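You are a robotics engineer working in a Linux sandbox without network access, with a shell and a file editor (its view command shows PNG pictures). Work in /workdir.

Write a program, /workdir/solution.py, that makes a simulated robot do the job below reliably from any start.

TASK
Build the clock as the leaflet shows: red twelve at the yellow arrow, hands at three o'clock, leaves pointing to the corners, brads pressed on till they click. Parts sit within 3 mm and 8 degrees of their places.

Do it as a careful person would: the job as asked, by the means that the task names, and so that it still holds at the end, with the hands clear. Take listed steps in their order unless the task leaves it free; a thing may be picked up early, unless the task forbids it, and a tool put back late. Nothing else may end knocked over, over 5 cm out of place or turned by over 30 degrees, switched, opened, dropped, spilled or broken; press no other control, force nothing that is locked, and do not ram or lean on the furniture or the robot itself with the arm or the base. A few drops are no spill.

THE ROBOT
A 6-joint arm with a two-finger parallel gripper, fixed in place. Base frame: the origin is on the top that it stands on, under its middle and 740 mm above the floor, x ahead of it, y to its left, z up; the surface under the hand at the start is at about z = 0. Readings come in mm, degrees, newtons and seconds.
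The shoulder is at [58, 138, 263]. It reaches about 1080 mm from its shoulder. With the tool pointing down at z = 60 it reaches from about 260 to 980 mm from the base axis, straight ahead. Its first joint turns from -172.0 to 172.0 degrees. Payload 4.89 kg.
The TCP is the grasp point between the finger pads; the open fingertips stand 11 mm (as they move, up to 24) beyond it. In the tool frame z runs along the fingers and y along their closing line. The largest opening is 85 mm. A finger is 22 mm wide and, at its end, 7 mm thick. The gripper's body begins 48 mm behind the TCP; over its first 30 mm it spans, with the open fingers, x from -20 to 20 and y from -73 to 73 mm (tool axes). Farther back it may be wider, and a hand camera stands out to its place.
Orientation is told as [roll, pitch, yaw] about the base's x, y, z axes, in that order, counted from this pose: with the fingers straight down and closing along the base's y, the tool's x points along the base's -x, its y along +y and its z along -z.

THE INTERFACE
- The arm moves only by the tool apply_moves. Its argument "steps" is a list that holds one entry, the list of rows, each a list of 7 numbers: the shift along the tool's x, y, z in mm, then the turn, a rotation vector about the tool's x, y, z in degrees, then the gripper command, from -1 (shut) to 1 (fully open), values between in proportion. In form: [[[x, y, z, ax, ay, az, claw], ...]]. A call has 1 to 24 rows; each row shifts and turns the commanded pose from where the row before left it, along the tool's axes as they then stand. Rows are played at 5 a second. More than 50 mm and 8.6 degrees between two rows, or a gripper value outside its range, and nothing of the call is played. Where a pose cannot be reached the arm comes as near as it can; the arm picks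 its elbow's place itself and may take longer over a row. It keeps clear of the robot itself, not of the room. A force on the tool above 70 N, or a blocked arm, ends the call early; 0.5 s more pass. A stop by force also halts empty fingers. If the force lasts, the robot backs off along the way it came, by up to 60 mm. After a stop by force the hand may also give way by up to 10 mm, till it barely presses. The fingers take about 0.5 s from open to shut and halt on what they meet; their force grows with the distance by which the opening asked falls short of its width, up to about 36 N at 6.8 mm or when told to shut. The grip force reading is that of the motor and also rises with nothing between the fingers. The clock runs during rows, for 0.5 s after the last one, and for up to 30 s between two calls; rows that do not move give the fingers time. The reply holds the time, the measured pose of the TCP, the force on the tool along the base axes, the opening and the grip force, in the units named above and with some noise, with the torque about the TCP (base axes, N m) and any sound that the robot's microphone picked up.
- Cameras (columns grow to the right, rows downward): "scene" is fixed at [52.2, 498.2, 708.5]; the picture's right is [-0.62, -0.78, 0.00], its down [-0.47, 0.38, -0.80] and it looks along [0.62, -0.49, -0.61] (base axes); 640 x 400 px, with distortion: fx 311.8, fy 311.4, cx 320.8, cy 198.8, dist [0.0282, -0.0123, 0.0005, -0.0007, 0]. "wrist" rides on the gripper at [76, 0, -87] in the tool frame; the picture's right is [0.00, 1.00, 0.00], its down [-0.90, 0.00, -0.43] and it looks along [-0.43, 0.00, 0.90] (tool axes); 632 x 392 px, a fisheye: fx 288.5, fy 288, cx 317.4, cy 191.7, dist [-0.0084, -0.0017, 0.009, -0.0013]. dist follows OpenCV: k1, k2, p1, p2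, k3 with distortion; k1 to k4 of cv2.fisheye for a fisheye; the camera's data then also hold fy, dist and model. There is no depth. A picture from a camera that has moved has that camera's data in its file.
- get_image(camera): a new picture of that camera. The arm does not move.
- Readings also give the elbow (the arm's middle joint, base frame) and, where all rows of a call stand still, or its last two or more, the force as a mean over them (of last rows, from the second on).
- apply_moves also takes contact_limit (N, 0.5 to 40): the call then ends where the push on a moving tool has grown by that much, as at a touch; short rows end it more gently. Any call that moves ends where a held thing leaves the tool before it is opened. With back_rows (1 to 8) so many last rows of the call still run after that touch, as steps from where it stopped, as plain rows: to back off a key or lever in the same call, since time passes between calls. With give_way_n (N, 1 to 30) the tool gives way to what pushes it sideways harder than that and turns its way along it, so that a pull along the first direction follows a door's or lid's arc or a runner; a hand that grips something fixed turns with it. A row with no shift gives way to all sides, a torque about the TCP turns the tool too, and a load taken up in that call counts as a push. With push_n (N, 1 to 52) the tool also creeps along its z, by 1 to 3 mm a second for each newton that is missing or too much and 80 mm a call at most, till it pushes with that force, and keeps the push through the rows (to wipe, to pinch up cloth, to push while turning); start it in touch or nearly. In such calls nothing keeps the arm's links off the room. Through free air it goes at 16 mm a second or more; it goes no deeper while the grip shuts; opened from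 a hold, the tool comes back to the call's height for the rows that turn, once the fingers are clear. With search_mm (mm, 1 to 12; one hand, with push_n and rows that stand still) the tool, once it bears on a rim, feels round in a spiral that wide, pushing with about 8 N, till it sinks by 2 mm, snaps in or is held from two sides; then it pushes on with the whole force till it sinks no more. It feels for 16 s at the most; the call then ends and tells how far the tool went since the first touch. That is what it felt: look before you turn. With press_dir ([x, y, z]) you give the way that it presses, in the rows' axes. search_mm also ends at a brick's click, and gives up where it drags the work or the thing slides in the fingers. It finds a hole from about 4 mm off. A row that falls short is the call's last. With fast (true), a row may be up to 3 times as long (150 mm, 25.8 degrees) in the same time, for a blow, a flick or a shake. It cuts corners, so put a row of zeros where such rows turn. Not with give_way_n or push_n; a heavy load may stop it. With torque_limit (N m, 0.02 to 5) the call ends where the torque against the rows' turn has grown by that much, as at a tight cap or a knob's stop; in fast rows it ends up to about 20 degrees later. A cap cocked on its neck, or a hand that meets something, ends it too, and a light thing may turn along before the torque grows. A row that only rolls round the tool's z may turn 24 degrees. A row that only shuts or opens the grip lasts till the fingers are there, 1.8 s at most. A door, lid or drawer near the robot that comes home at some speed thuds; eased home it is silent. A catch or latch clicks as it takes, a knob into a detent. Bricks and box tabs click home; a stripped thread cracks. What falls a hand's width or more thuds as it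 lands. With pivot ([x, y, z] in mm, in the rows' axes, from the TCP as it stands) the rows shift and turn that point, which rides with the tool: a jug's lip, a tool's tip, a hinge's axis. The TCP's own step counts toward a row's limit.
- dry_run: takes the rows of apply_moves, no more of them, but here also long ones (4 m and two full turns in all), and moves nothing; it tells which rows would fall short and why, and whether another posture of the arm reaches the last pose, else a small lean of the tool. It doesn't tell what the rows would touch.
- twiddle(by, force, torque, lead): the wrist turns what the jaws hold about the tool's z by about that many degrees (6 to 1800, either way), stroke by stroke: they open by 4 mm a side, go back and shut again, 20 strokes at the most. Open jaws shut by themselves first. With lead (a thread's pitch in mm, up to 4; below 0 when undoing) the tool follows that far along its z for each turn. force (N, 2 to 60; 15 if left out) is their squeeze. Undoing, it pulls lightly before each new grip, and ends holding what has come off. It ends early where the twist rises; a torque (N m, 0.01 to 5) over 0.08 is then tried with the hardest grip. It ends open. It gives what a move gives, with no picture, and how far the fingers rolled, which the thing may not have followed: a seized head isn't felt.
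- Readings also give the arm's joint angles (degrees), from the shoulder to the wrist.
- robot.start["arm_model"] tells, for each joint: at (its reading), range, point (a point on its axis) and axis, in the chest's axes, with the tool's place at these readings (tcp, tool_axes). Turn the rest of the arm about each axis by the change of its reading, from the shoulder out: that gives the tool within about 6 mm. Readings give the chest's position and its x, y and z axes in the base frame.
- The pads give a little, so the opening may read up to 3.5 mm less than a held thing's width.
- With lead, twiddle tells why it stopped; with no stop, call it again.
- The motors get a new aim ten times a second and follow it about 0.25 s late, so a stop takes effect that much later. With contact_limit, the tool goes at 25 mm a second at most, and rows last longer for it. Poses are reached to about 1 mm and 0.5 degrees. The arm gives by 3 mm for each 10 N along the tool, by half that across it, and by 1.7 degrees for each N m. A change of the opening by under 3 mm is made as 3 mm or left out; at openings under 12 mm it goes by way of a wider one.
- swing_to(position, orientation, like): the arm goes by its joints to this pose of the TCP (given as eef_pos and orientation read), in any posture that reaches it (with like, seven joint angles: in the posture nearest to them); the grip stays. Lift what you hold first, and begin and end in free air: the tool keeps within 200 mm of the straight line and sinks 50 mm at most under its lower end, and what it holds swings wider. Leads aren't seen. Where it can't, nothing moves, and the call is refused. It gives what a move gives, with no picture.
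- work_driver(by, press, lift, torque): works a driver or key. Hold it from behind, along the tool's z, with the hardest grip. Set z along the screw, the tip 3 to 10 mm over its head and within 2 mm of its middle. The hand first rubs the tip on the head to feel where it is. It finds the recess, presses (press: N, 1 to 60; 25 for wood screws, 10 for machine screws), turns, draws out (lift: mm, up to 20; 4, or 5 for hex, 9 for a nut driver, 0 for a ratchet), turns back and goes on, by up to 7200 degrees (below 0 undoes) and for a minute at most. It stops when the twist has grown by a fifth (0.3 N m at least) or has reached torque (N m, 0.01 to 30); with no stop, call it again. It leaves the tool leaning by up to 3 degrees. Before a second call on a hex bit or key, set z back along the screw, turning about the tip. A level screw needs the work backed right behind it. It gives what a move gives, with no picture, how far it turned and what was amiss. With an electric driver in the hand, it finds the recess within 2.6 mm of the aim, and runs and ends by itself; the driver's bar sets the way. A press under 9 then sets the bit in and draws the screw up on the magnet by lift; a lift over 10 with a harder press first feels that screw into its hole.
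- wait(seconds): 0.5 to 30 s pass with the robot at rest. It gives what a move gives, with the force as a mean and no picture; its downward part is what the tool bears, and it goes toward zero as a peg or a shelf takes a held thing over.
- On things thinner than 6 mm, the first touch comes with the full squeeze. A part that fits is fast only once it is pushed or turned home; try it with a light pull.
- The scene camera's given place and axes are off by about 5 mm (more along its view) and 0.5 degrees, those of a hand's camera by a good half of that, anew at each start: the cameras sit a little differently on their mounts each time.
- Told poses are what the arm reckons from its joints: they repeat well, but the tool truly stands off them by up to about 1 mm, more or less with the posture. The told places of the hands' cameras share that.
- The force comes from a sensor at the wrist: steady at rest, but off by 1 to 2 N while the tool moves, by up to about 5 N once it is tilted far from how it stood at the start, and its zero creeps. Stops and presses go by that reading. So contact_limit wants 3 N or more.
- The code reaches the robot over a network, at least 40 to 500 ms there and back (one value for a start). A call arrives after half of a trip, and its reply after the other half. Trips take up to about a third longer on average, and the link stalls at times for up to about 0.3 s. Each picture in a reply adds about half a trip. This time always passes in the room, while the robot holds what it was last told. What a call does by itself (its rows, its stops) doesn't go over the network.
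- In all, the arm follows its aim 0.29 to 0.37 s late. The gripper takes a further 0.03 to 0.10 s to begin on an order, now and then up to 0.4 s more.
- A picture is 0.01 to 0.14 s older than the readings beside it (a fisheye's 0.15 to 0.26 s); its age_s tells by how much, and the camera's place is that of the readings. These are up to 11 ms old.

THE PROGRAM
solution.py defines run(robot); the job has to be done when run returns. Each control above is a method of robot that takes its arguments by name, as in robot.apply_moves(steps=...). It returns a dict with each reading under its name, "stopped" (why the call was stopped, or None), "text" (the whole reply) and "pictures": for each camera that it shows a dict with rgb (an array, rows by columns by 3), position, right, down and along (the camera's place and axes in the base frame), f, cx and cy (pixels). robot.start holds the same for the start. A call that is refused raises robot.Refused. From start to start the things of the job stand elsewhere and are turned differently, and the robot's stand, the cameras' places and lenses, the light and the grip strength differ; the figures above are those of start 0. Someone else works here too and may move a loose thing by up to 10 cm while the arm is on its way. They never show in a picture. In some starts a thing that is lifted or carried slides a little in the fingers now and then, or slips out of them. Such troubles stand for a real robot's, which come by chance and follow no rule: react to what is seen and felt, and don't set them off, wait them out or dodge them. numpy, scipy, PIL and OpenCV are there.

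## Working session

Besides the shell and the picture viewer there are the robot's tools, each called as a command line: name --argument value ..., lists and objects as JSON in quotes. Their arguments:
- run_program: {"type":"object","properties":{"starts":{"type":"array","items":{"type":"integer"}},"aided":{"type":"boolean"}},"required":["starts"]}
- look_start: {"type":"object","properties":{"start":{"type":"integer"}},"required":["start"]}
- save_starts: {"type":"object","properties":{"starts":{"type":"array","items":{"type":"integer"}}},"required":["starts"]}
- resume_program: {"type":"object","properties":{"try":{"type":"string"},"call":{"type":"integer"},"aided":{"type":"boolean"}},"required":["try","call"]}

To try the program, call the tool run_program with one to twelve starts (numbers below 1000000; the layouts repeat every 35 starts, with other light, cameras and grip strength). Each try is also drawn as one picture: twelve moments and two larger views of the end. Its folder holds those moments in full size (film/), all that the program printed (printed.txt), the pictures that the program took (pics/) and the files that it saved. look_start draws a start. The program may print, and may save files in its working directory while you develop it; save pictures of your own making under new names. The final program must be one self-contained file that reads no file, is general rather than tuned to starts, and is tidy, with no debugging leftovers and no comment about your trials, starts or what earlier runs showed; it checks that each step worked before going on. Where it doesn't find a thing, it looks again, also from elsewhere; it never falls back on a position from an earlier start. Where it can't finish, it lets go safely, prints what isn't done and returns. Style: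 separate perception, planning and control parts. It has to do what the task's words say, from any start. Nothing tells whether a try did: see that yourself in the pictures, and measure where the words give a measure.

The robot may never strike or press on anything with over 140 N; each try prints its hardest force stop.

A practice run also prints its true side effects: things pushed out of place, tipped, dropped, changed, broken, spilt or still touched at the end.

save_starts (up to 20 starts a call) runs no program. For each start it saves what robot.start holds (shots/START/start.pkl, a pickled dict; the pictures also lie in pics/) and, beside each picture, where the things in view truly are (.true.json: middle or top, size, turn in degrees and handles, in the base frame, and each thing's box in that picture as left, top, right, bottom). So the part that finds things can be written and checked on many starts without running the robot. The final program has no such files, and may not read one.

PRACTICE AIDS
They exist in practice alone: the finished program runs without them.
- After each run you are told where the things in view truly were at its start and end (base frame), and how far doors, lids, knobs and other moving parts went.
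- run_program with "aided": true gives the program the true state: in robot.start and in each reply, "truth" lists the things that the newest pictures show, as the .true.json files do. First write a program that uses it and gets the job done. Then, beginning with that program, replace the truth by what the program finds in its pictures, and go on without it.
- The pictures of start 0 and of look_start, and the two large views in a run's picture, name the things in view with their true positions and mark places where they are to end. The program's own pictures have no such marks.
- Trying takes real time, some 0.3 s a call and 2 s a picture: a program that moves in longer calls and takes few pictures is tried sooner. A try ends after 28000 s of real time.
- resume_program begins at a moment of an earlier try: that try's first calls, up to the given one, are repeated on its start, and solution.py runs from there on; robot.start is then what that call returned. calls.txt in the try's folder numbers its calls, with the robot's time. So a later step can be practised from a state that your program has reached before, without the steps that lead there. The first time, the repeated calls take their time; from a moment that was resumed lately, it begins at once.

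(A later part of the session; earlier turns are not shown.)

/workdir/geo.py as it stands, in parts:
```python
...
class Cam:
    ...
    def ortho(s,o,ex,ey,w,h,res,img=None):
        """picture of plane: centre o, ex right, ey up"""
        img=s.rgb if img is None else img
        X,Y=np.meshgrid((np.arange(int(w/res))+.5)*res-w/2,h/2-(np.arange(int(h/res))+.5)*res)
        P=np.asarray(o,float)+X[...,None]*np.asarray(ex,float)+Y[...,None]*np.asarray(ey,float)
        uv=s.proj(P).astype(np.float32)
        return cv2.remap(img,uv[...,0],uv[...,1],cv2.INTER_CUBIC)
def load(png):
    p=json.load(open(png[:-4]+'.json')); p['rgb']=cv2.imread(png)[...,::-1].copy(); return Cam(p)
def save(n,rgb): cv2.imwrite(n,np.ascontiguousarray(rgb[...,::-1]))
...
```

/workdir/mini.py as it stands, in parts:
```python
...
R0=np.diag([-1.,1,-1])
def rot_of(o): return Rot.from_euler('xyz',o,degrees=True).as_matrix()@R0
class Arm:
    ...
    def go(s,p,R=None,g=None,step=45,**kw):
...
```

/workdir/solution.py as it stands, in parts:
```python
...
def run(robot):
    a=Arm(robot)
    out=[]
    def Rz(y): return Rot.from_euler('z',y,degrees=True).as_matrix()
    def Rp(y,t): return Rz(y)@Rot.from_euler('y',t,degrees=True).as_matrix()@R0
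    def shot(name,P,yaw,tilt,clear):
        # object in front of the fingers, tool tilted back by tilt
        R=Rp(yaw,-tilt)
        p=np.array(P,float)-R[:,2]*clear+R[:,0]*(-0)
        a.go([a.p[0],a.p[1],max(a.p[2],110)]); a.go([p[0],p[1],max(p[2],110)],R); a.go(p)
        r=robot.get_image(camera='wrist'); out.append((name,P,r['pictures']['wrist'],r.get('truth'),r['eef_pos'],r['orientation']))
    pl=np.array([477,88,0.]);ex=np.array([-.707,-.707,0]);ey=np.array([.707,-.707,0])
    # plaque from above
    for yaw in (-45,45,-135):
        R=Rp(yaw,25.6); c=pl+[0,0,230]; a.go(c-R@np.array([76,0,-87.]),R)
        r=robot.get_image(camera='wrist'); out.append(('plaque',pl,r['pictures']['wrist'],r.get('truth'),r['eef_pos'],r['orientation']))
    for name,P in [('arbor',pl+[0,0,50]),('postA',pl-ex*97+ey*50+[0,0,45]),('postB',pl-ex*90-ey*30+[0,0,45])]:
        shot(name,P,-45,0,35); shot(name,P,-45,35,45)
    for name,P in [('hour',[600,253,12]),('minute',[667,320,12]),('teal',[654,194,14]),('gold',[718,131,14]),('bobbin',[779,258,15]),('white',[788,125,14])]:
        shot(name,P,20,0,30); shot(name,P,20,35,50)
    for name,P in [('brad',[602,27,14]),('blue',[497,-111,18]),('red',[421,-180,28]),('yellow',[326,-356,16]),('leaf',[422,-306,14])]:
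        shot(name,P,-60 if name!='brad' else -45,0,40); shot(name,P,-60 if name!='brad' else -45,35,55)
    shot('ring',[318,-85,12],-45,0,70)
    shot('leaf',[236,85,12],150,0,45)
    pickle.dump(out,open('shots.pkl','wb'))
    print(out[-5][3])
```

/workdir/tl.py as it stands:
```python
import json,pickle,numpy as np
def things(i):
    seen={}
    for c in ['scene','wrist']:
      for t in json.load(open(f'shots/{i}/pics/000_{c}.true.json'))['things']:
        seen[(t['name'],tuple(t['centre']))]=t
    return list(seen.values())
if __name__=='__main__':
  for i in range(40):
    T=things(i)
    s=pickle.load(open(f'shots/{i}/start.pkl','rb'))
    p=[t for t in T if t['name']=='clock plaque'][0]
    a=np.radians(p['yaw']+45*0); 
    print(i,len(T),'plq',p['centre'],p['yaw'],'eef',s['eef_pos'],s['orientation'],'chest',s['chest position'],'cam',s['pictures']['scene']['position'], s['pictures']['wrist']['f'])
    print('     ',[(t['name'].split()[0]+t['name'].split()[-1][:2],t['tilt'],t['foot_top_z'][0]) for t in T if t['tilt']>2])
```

run_program --starts '[0]' --aided true

```text
start 0: the program crashed; ended at 3 s after 2 calls; force stops 0; side effects: none; picture: runs/004_start0/film.png
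truly, at the start (base frame, mm): clock plaque middle [477.0, 88.0, 35.0], turned -135.0 degrees; cream dial ring middle [318.0, -85.0, 12.0], turned -95.0 degrees; short hour hand middle [600.0, 253.0, 13.0], turned -45.0 degrees; long minute hand middle [667.0, 320.0, 12.0], turned -45.0 degrees; gold gear middle [718.0, 131.0, 14.0], turned -135.0 degrees; teal gear middle [654.0, 194.0, 14.0], turned -135.0 degrees; orange gear middle [935.0, 229.0, 10.0], turned -53.0 degrees; wooden bobbin middle [822.0, 325.0, 15.0], turned -94.0 degrees; white gear middle [788.0, 125.0, 14.0], turned -36.0 degrees; wooden bobbin middle [779.0, 258.0, 15.0], turned -85.0 degrees; red cast flower middle [421.0, -180.0, 28.0], turned -135.0 degrees; yellow cast flower middle [326.0, -356.0, 16.0], turned -49.0 degrees; red cast flower middle [458.0, -240.0, 16.0], turned -134.0 degrees; blue cast flower middle [497.0, -111.0, 18.0], turned -89.0 degrees; green leaf sprig middle [236.0, 85.0, 12.0], turned -71.0 degrees; green leaf sprig middle [422.0, -306.0, 14.0], turned 5.0 degrees
truly, at the end (base frame, mm): clock plaque middle [477.0, 88.0, 35.0], turned -135.0 degrees; cream dial ring middle [318.0, -85.0, 12.0], turned -95.0 degrees; short hour hand middle [600.0, 253.0, 13.0], turned -45.0 degrees; long minute hand middle [667.0, 320.0, 12.0], turned -45.0 degrees; gold gear middle [718.0, 131.0, 14.0], turned -135.0 degrees; teal gear middle [654.0, 194.0, 14.0], turned -135.0 degrees; orange gear middle [935.0, 229.0, 10.0], turned -53.0 degrees; wooden bobbin middle [822.0, 325.0, 15.0], turned -94.0 degrees; white gear middle [788.0, 125.0, 14.0], turned -36.0 degrees; wooden bobbin middle [779.0, 258.0, 15.0], turned -85.0 degrees; red cast flower middle [421.0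, -180.0, 28.0], turned -135.0 degrees; yellow cast flower middle [326.0, -356.0, 16.0], turned -49.0 degrees; red cast flower middle [458.0, -240.0, 16.0], turned -134.0 degrees; blue cast flower middle [497.0, -111.0, 18.0], turned -89.0 degrees; green leaf sprig middle [236.0, 85.0, 12.0], turned -71.0 degrees; green leaf sprig middle [422.0, -306.0, 14.0], turned 5.0 degrees
go [498.9  66.1 118.7] -> [498.2, 66.0, 118.9] [0.0, 25.8, -44.8] None []
Traceback (most recent call last):
  File "solution.py", line 44, in run
    r=robot.get_image(camera='wrist'); out.append(('plaque',pl,r['pictures']['wrist'],r.get('truth'),r['eef_pos'],r['orientation']))
                                                                                                     ~^^^^^^^^^^^
KeyError: 'eef_pos'
```

```bash
cd /workdir; sed -i "s/r\['eef_pos'\],r\['orientation'\]/a.last['eef_pos'],a.last['orientation']/g; s/^        print('go'.*/        if s.last['stopped']: print('go',p.round(1),s.last['stopped'])/" solution.py;  sed -i "s/^        print('go'.*/        if s.last['stopped']: print('go',p.round(1),s.last['stopped'])/" mini.py; sed -i "s/    print(out\[-5\]\[3\])/    print(set(t['name'] for o in out for t in (o[3]['things'] if isinstance(o[3],dict) else o[3])))/" solution.py
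```

```text
(no output)
```

run_program --starts '[0]' --aided true

```text
start 0: the program ran to its end; ended at 194 s after 126 calls; force stops 0; side effects: none; picture: runs/005_start0/film.png
truly, at the start (base frame, mm): clock plaque middle [477.0, 88.0, 35.0], turned -135.0 degrees; cream dial ring middle [318.0, -85.0, 12.0], turned -95.0 degrees; short hour hand middle [600.0, 253.0, 13.0], turned -45.0 degrees; long minute hand middle [667.0, 320.0, 12.0], turned -45.0 degrees; gold gear middle [718.0, 131.0, 14.0], turned -135.0 degrees; teal gear middle [654.0, 194.0, 14.0], turned -135.0 degrees; orange gear middle [935.0, 229.0, 10.0], turned -53.0 degrees; wooden bobbin middle [822.0, 325.0, 15.0], turned -94.0 degrees; white gear middle [788.0, 125.0, 14.0], turned -36.0 degrees; wooden bobbin middle [779.0, 258.0, 15.0], turned -85.0 degrees; red cast flower middle [421.0, -180.0, 28.0], turned -135.0 degrees; yellow cast flower middle [326.0, -356.0, 16.0], turned -49.0 degrees; red cast flower middle [458.0, -240.0, 16.0], turned -134.0 degrees; blue cast flower middle [497.0, -111.0, 18.0], turned -89.0 degrees; green leaf sprig middle [236.0, 85.0, 12.0], turned -71.0 degrees; green leaf sprig middle [422.0, -306.0, 14.0], turned 5.0 degrees
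truly, at the end (base frame, mm): clock plaque middle [477.0, 88.0, 35.0], turned -135.0 degrees; cream dial ring middle [318.0, -85.0, 12.0], turned -95.0 degrees; short hour hand middle [600.0, 253.0, 13.0], turned -45.0 degrees; long minute hand middle [667.0, 320.0, 12.0], turned -45.0 degrees; gold gear middle [718.0, 131.0, 14.0], turned -135.0 degrees; teal gear middle [654.0, 194.0, 14.0], turned -135.0 degrees; orange gear middle [935.0, 229.0, 10.0], turned -53.0 degrees; wooden bobbin middle [822.0, 325.0, 15.0], turned -94.0 degrees; white gear middle [788.0, 125.0, 14.0], turned -36.0 degrees; wooden bobbin middle [779.0, 258.0, 15.0], turned -85.0 degrees; red cast flower middle [421.0, -180.0, 28.0], turned -135.0 degrees; yellow cast flower middle [326.0, -356.0, 16.0], turned -49.0 degrees; red cast flower middle [458.0, -240.0, 16.0], turned -134.0 degrees; blue cast flower middle [497.0, -111.0, 18.0], turned -89.0 degrees; green leaf sprig middle [236.0, 85.0, 12.0], turned -71.0 degrees; silver brad middle [629.0, 18.0, 14.0], turned 13.0 degrees
{'short hour hand', 'red cast flower', 'wooden bobbin', 'green leaf sprig', 'cream dial ring', 'clock plaque', 'long minute hand', 'yellow cast flower', 'orange gear', 'gold gear', 'teal gear', 'white gear', 'blue cast flower'}
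```

```bash
cd /workdir; ls runs/005_start0; cat > crop.py <<'E'
from geo import *
def persp(c,P,w,n=400,img=None):
    """virtual pinhole view centred on P, w mm wide"""
    P=np.array(P,float); d=P-c.p; d/=np.linalg.norm(d)
    ex=np.cross(d,[0,0,1.]); 
    if np.linalg.norm(ex)<.1: ex=-c.R[0]
    ex/=np.linalg.norm(ex); ey=np.cross(ex,d)
    return c.ortho(P,ex,ey,w,w,w/n-1e-9,img)
def grid(ims,k):
    ims=list(ims)
    while len(ims)%k: ims.append(np.zeros_like(ims[0]))
    return np.vstack([np.hstack(ims[i:i+k]) for i in range(0,len(ims),k)])
def lab(im,t):
    im=np.ascontiguousarray(im); cv2.putText(im,str(t),(3,14),0,.5,(255,0,255),1,cv2.LINE_AA); return im
def bright(im,g=.7): return (255*(im/255.)**g).astype(np.uint8)
E
python3 -c "
from crop import *
o=pickle.load(open('runs/005_start0/shots.pkl','rb'))
ims=[lab(bright(persp(Cam(x[2]),x[1],80,400)),x[0]) for x in o[3:21]]
save('v/a.png',grid(ims[:12],4))
ims2=[lab(bright(persp(Cam(x[2]),x[1],70,400)),x[0]) for x in o[15:31]]+[lab(bright(persp(Cam(o[32][2]),o[32][1],70,400)),'')]
save('v/b.png',grid(ims2[2:],5))
c=Cam(o[0][2]);save('v/c.png',bright(c.ortho([477,88,24],[-.7071,-.7071,0],[.7071,-.7071,0],300,230,.25)))
"
```

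```text
calls.txt
film
film.png
pics
printed.txt
shots.pkl
solution.py
```

View /workdir/v/a.png

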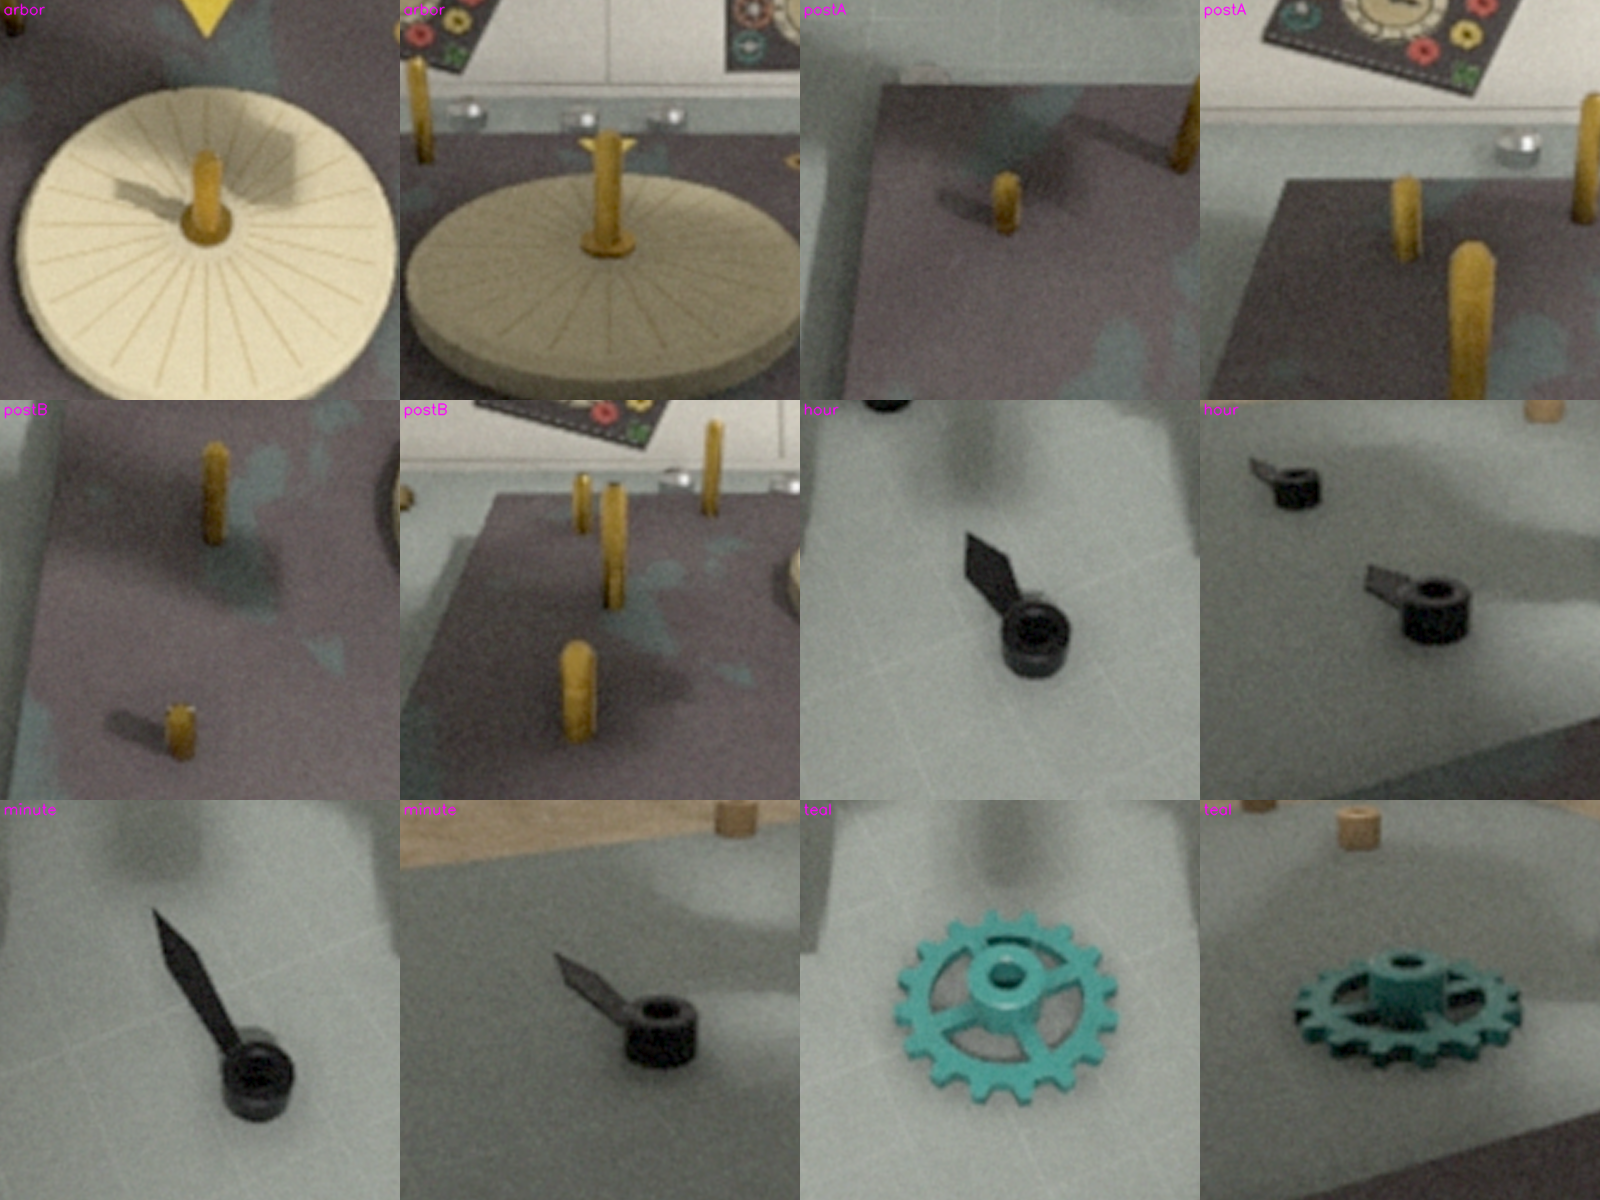

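View /workdir/v/b.png

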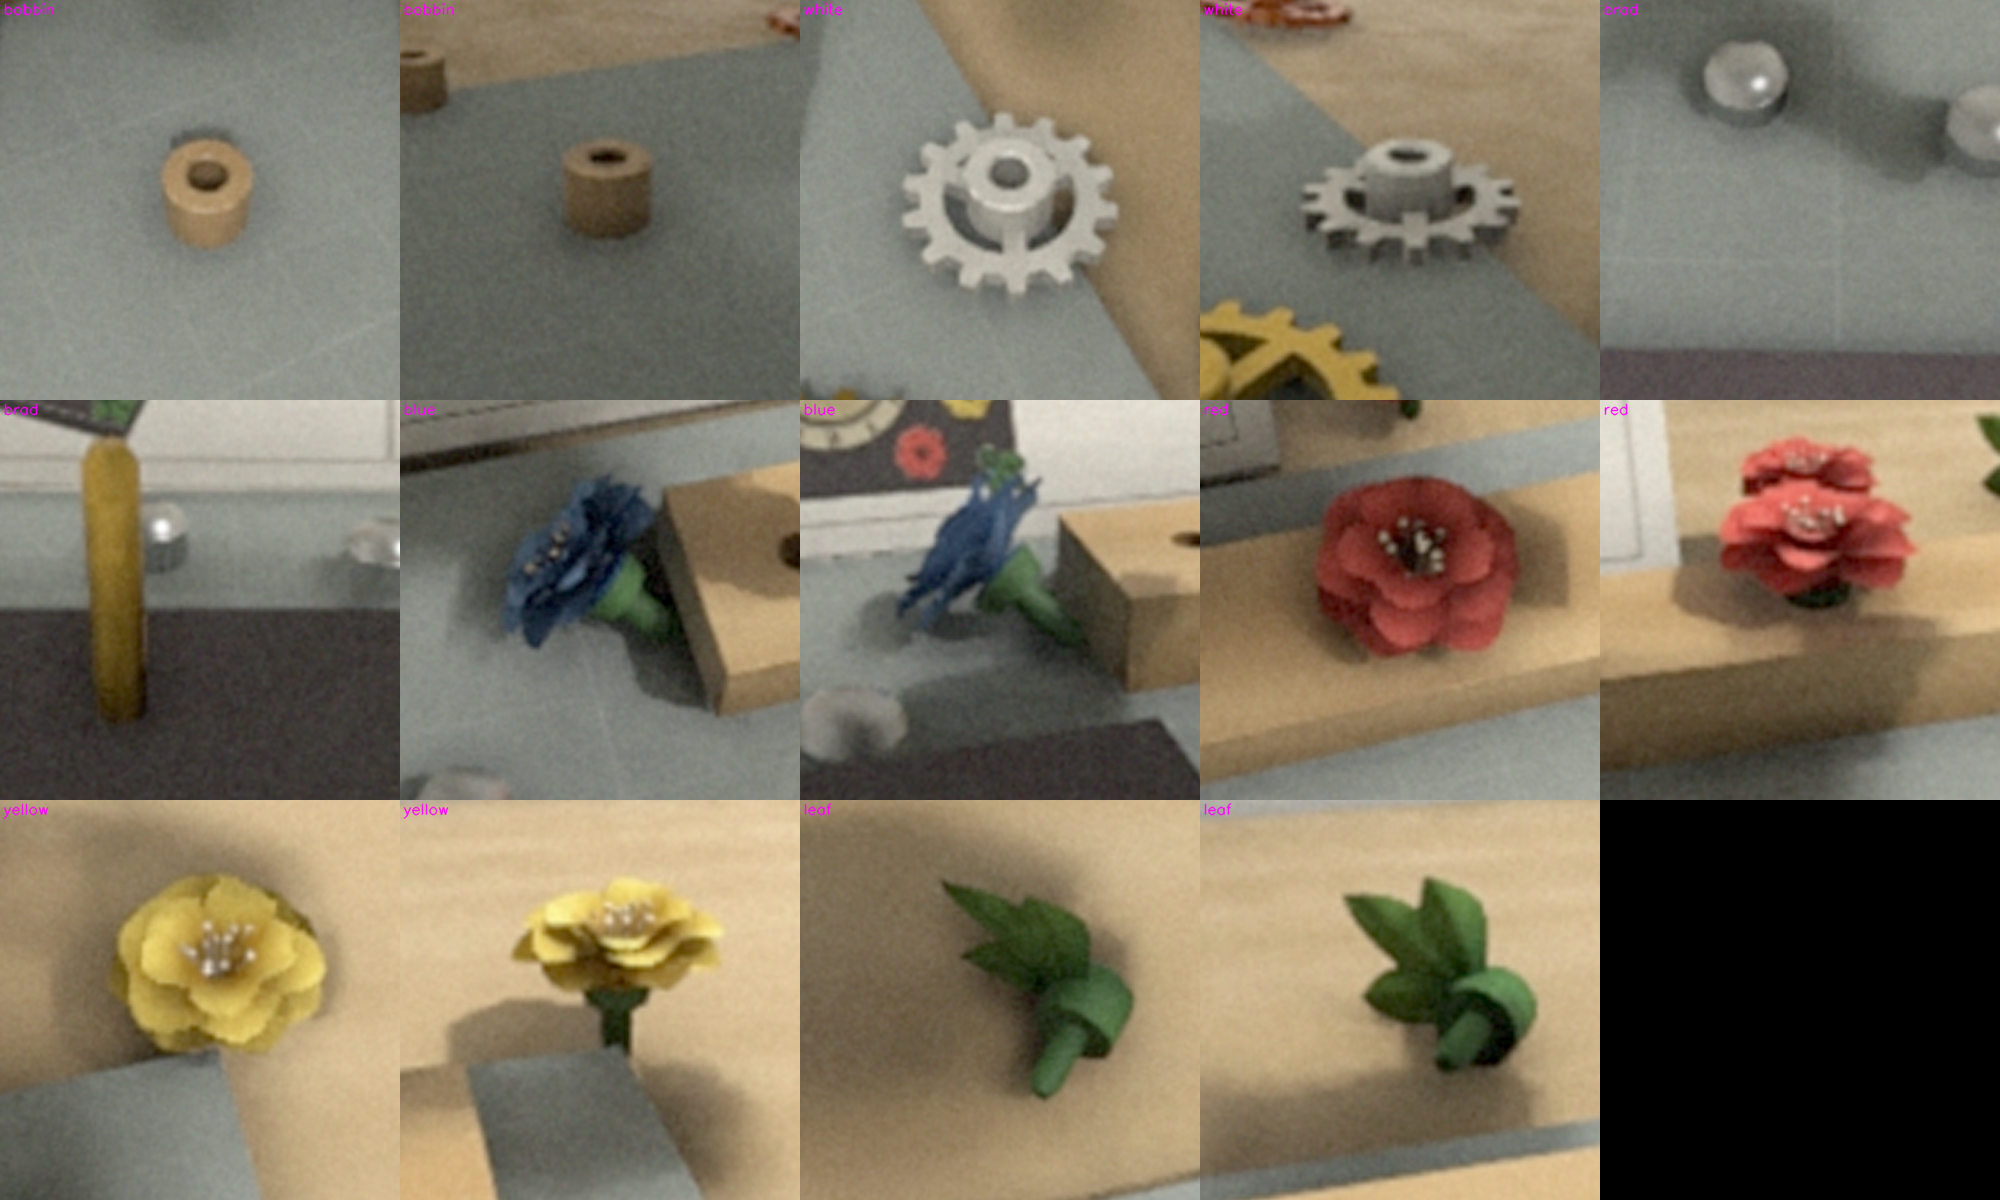

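View /workdir/v/c.png

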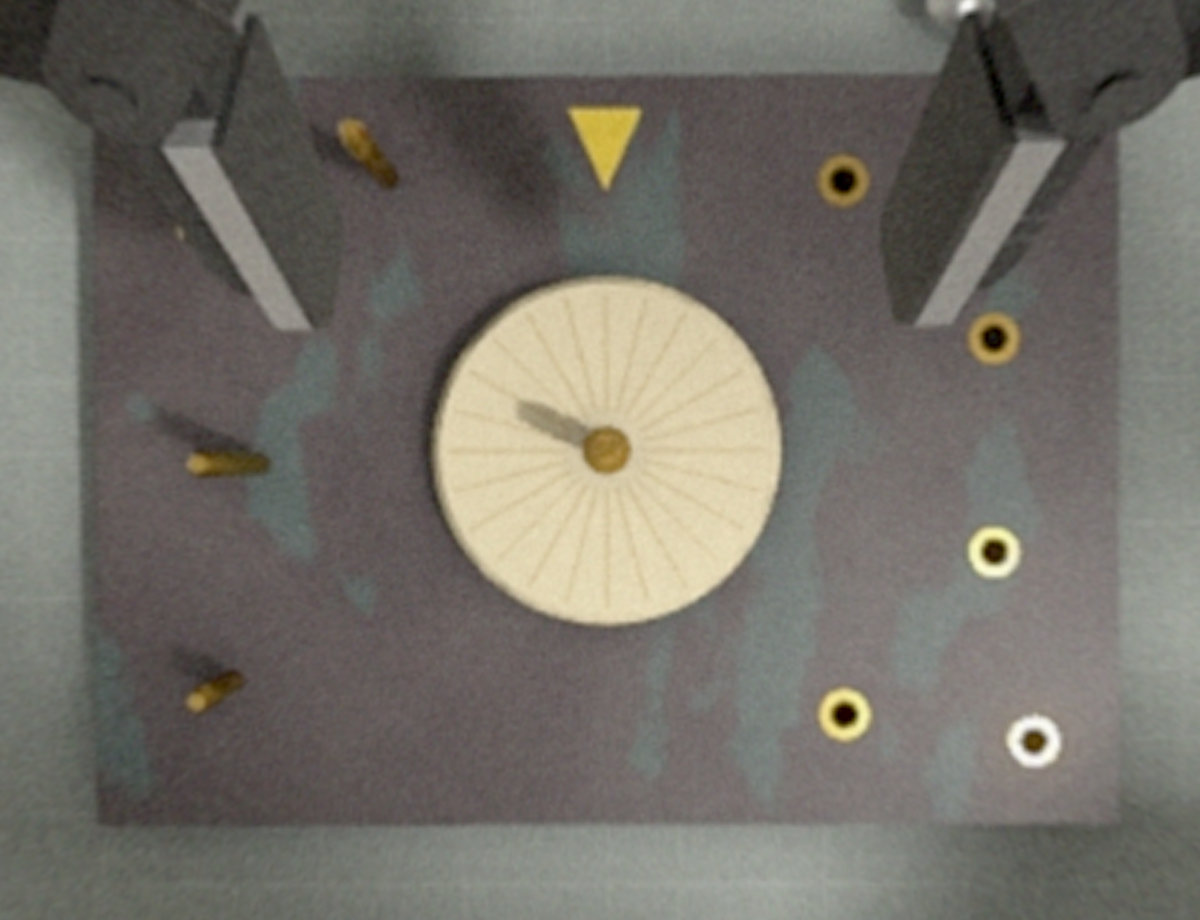

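```bash
cd /workdir
python3 -c "
from tl import *
import cv2
im=np.full((900,1500,3),255,np.uint8)
def px(p): return (int(750+p[0]*1.25),int(500-p[1]*1.25))
cv2.rectangle(im,px((-425,215)),px((425,-135)),(0,0,0),1); cv2.line(im,px((-212,215)),px((210,215)),(0,0,0),4)
col=dict(clock=(0,0,0),cream=(100,200,200),short=(0,0,0),long=(0,0,0),gold=(0,160,200),teal=(160,160,0),orange=(0,100,255),wooden=(50,90,140),white=(170,170,170),red=(0,0,255),yellow=(0,220,240),blue=(255,0,0),green=(0,160,0),silver=(255,0,255))
for i in range(35):
    T=things(i); h=[t for t in T if t['name'].startswith('cream')][0]
    a=np.radians(h['yaw']-40); ex=np.array([np.cos(a),np.sin(a)]);ey=np.array([-ex[1],ex[0]])
    o=np.array(h['centre'][:2])-235*ex-10*ey
    f=lambda p:((np.array(p[:2])-o)@ex,(np.array(p[:2])-o)@ey)
    cv2.drawMarker(im,px(f([0,0])),(0,0,0),0,14)
    for t in T:
        q=f(t['centre']); cv2.circle(im,px(q),6,col[t['name'].split()[0]],-1 if t['tilt']<5 else 2)
        r=np.hypot(*t['centre'][:2])
        if r<290 or r>950: print(i,t['name'][:6],t['centre'],round(r),t['tilt'],end='; ')
        if t['name'][:5] in('short','long ') and (abs(q[1]+30)>3 or t['tilt']>1): print('HAND',i,q)
cv2.imwrite('v/a.png',im)
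"
```

```text
0 orange [935.0, 229.0, 10.0] 963 9; 0 green  [236.0, 85.0, 12.0] 251 172; 1 green  [173.0, -193.0, 26.0] 259 0; 2 green  [173.0, -193.0, 26.0] 259 0; HAND 3 (np.float64(-203.40989890308128), np.float64(-26.902039832373095))
HAND 3 (np.float64(-298.14777634652376), np.float64(-25.248384030436288))
3 green  [177.0, -187.0, 26.0] 257 0; 4 green  [173.0, -193.0, 26.0] 259 0; 5 green  [173.0, -193.0, 26.0] 259 0; 6 green  [173.0, -193.0, 26.0] 259 0; 7 green  [173.0, -193.0, 26.0] 259 0; 8 green  [209.0, -158.0, 26.0] 262 0; 9 white  [916.0, 266.0, 14.0] 954 0; 9 green  [244.0, -122.0, 26.0] 273 0; 10 orange [879.0, -446.0, 12.0] 986 13; 10 green  [86.0, -259.0, 26.0] 273 0; 11 green  [209.0, -158.0, 26.0] 262 0; 12 green  [173.0, -193.0, 26.0] 259 0; 13 green  [173.0, -193.0, 26.0] 259 0; 14 green  [173.0, -193.0, 26.0] 259 0; 15 green  [173.0, -193.0, 26.0] 259 0; 16 green  [173.0, -193.0, 26.0] 259 0; 17 green  [173.0, -193.0, 26.0] 259 0; 18 orange [936.0, 278.0, 14.0] 976 0; 18 green  [244.0, -122.0, 26.0] 273 0; 19 green  [244.0, -122.0, 26.0] 273 0; 20 green  [173.0, -193.0, 26.0] 259 0; 21 cream  [237.0, -165.0, 12.0] 289 0; 21 green  [128.0, -238.0, 26.0] 270 0; 22 green  [173.0, -193.0, 26.0] 259 0; 23 green  [86.0, -259.0, 26.0] 273 0; 24 orange [845.0, -482.0, 10.0] 973 9; 24 green  [82.0, -255.0, 26.0] 268 0; 25 green  [244.0, -122.0, 26.0] 273 0; 26 orange [881.0, -442.0, 12.0] 986 12; 26 green  [86.0, -259.0, 26.0] 273 0; 27 wooden [902.0, 304.0, 15.0] 952 0; 27 green  [242.0, -119.0, 26.0] 270 0; 28 green  [173.0, -193.0, 26.0] 259 0; 29 green  [173.0, -193.0, 26.0] 259 0; 30 green  [209.0, -158.0, 26.0] 262 0; 32 green  [178.0, -186.0, 26.0] 257 0; 33 green  [173.0, -193.0, 26.0] 259 0; 34 white  [884.0, -410.0, 11.0] 974 14; 34 green  [86.0,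 -259.0, 26.0] 273 0; 
```

View /workdir/v/a.png

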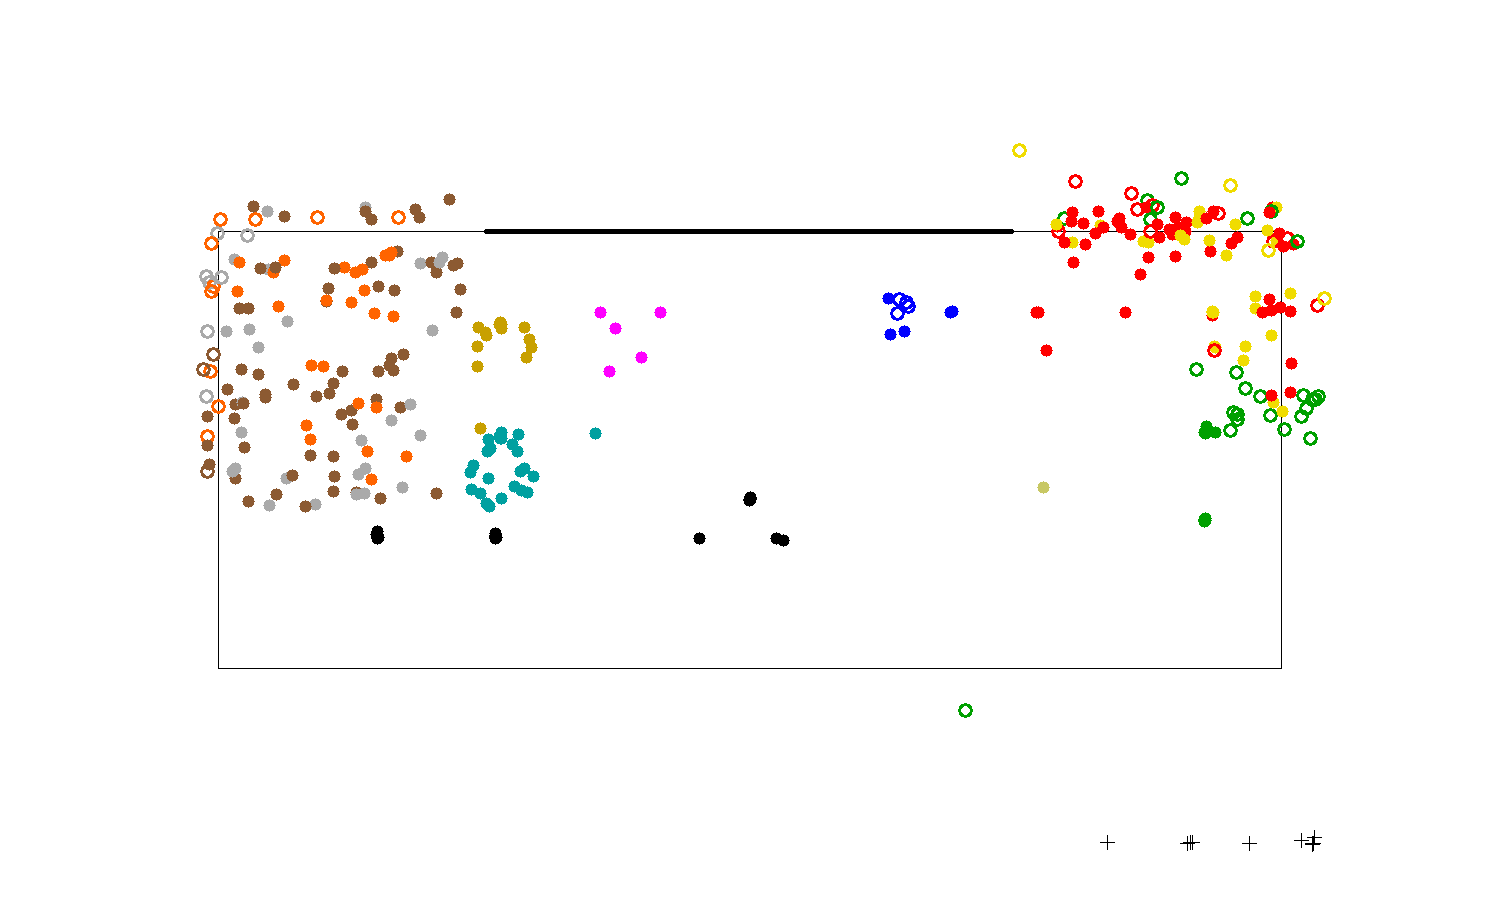

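```bash
cd /workdir; cat mini.py > solution.py; cat >> solution.py <<'E'
import pickle
def Rz(y): return Rot.from_euler('z',y,degrees=True).as_matrix()
def Rp(y,t): return Rz(y)@Rot.from_euler('y',t,degrees=True).as_matrix()@R0
def run(robot):
    a=Arm(robot); out=[]
    def pic(name,cam='wrist'):
        r=robot.get_image(camera=cam); out.append((name,r['pictures'][cam],{k:v for k,v in a.last.items() if k not in('pictures','text','truth')},a.p.copy(),a.R.copy()))
    T=robot.start['truth']; T=T['things'] if isinstance(T,dict) else T
    pl=np.array([t for t in T if t['name']=='clock plaque'][0]['centre']); pl[2]=22
    az=np.degrees(np.arctan2(pl[1],pl[0]))
    for z in (110,170):
        for yaw in (-135,-90,-45,0,45,90,135)[::1 if z==110 else -1]:
            a.go(pl+[0,0,z-22],Rp(az+yaw*.95,0)); pic('cal')
    for yaw in (-90,0,90):
        for tilt in (-30,25):
            R=Rp(az+yaw,tilt); a.go(pl-R[:,2]*130,R); pic('cal')
    sc=robot.start['pictures']['scene']; c=np.array(sc['position']); al=np.array(sc['along'])
    h=al.copy();h[2]=0;h/=np.linalg.norm(h); hy=np.degrees(np.arctan2(h[1],h[0]))
    a.go([a.p[0],a.p[1],300],Rp(az,0))
    P=c+h*330+[0,0,-170]
    print(P,hy)
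    for yaw in (hy,hy+90):
        for g in (1,0,-1):
            a.go(P,Rp(yaw,0),g); a.go(P);a.go(P); pic('grip','scene'); print(a.last['opening'])
            if yaw==hy: pic('gripw')
    a.go([500,100,300],Rp(0,0),1)
    for p,yaw in (([330,-60,250],170),([300,-230,250],130),([170,-380,250],100)):
        a.go(p,Rp(yaw,0)); pic('ped'); print(a.last['eef_pos'],a.last['orientation'],a.last['joint angles'])
    pickle.dump(out,open('shots.pkl','wb'))
E
```

```text
(no output)
```

run_program --starts '[4]' --aided true

```text
start 4: the program ran to its end; ended at 114 s after 75 calls; force stops 0; side effects: none; picture: runs/006_start4/film.png
truly, at the start (base frame, mm): clock plaque middle [442.0, 53.0, 35.0], turned -135.0 degrees; cream dial ring middle [283.0, -120.0, 12.0], turned -95.0 degrees; short hour hand middle [565.0, 218.0, 13.0], turned -45.0 degrees; long minute hand middle [632.0, 285.0, 12.0], turned -45.0 degrees; gold gear middle [693.0, 109.0, 14.0], turned -34.0 degrees; teal gear middle [588.0, 167.0, 14.0], turned -38.0 degrees; orange gear middle [766.0, 225.0, 14.0], turned 53.0 degrees; wooden bobbin middle [782.0, 112.0, 15.0], turned -98.0 degrees; white gear middle [876.0, 234.0, 10.0], turned -94.0 degrees; wooden bobbin middle [800.0, 286.0, 15.0], turned 138.0 degrees; red cast flower middle [385.0, -216.0, 28.0], turned -135.0 degrees; yellow cast flower middle [253.0, -369.0, 16.0], turned 126.0 degrees; red cast flower middle [353.0, -336.0, 16.0], turned 80.0 degrees; blue cast flower middle [450.0, -130.0, 24.0], turned 167.0 degrees; green leaf sprig middle [173.0, -193.0, 26.0], turned 135.0 degrees; green leaf sprig middle [215.0, -271.0, 19.0], turned 107.0 degrees
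truly, at the end (base frame, mm): clock plaque middle [442.0, 53.0, 35.0], turned -135.0 degrees; cream dial ring middle [283.0, -120.0, 12.0], turned -95.0 degrees; short hour hand middle [565.0, 218.0, 13.0], turned -45.0 degrees; long minute hand middle [632.0, 285.0, 12.0], turned -45.0 degrees; gold gear middle [693.0, 109.0, 14.0], turned -34.0 degrees; teal gear middle [588.0, 167.0, 14.0], turned -38.0 degrees; orange gear middle [766.0, 225.0, 14.0], turned 53.0 degrees; wooden bobbin middle [782.0, 112.0, 15.0], turned -98.0 degrees; white gear middle [876.0, 234.0, 10.0], turned -94.0 degrees; wooden bobbin middle [800.0, 286.0, 15.0], turned 138.0 degrees; red cast flower middle [385.0, -216.0, 28.0], turned -135.0 degrees; yellow cast flower middle [253.0, -369.0, 16.0], turned 126.0 degrees; red cast flower middle [353.0, -336.0, 16.0], turned 80.0 degrees; blue cast flower middle [450.0, -130.0, 24.0], turned 167.0 degrees; green leaf sprig middle [173.0, -193.0, 26.0], turned 135.0 degrees; green leaf sprig middle [215.0, -271.0, 19.0], turned 107.0 degrees
[382.77172879 209.59128271 378.1       ] -60.74468285832481
85.1
43.2
0.0
85.1
41.9
0.0
[352.3, -64.5, 246.5] [-0.7, -16.3, 134.4] [-40.9, -16.6, 0.0, 131.2, 98.4, 88.0, -175.5]
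[228.3, -184.6, 244.1] [9.7, -12.7, 93.1] [-73.0, -24.0, 0.0, 136.4, 97.7, 96.4, -166.3]
[49.8, -231.2, 269.1] [15.0, -6.4, 64.7] [-111.0, -32.1, 0.0, 138.2, 98.6, 104.5, -175.6]
```

```bash
cd /workdir; python3 -c "
from crop import *
from mini import rot_of
o=pickle.load(open('runs/006_start4/shots.pkl','rb'))
G=[x for x in o if x[0]=='grip']
ims=[]
for k,x in enumerate(G):
    c=Cam(x[1]);p=np.array(x[2]['eef_pos']);R=rot_of(x[2]['orientation'])
    if k in(4,): continue
    ex=R[:,1] if k<3 else R[:,0]
    if ex@c.R[0]<0: ex=-ex; sg=-1
    else: sg=1
    im=bright(c.ortho(p-R[:,2]*110,ex,-R[:,2],240,320,.6),.55).copy()
    for u in range(-100,101,20):
        X=int((u+120)/.6); cv2.line(im,(X,0),(X,6),(255,0,0),1); cv2.putText(im,str(u*sg),(X-10,18),0,.3,(255,0,0))
        for z in range(-260,41,20): cv2.circle(im,(X,int((z+270)/.6)),1,(0,255,255),-1)
    for z in range(-260,41,20): cv2.putText(im,str(z),(0,int((z+270)/.6)+3),0,.33,(255,0,0))
    ims.append(im)
W=[bright(x[1]['rgb']) for x in o if x[0]=='gripw']
top=np.hstack(ims); bot=np.hstack(W); bot=np.pad(bot,((0,0),(0,top.shape[1]-bot.shape[1]),(0,0)))
save('v/a.png',np.vstack([top,bot]))
save('v/b.png',np.hstack([bright(x[1]['rgb']) for x in o if x[0]=='ped']))
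"
```

```text
(no output)
```

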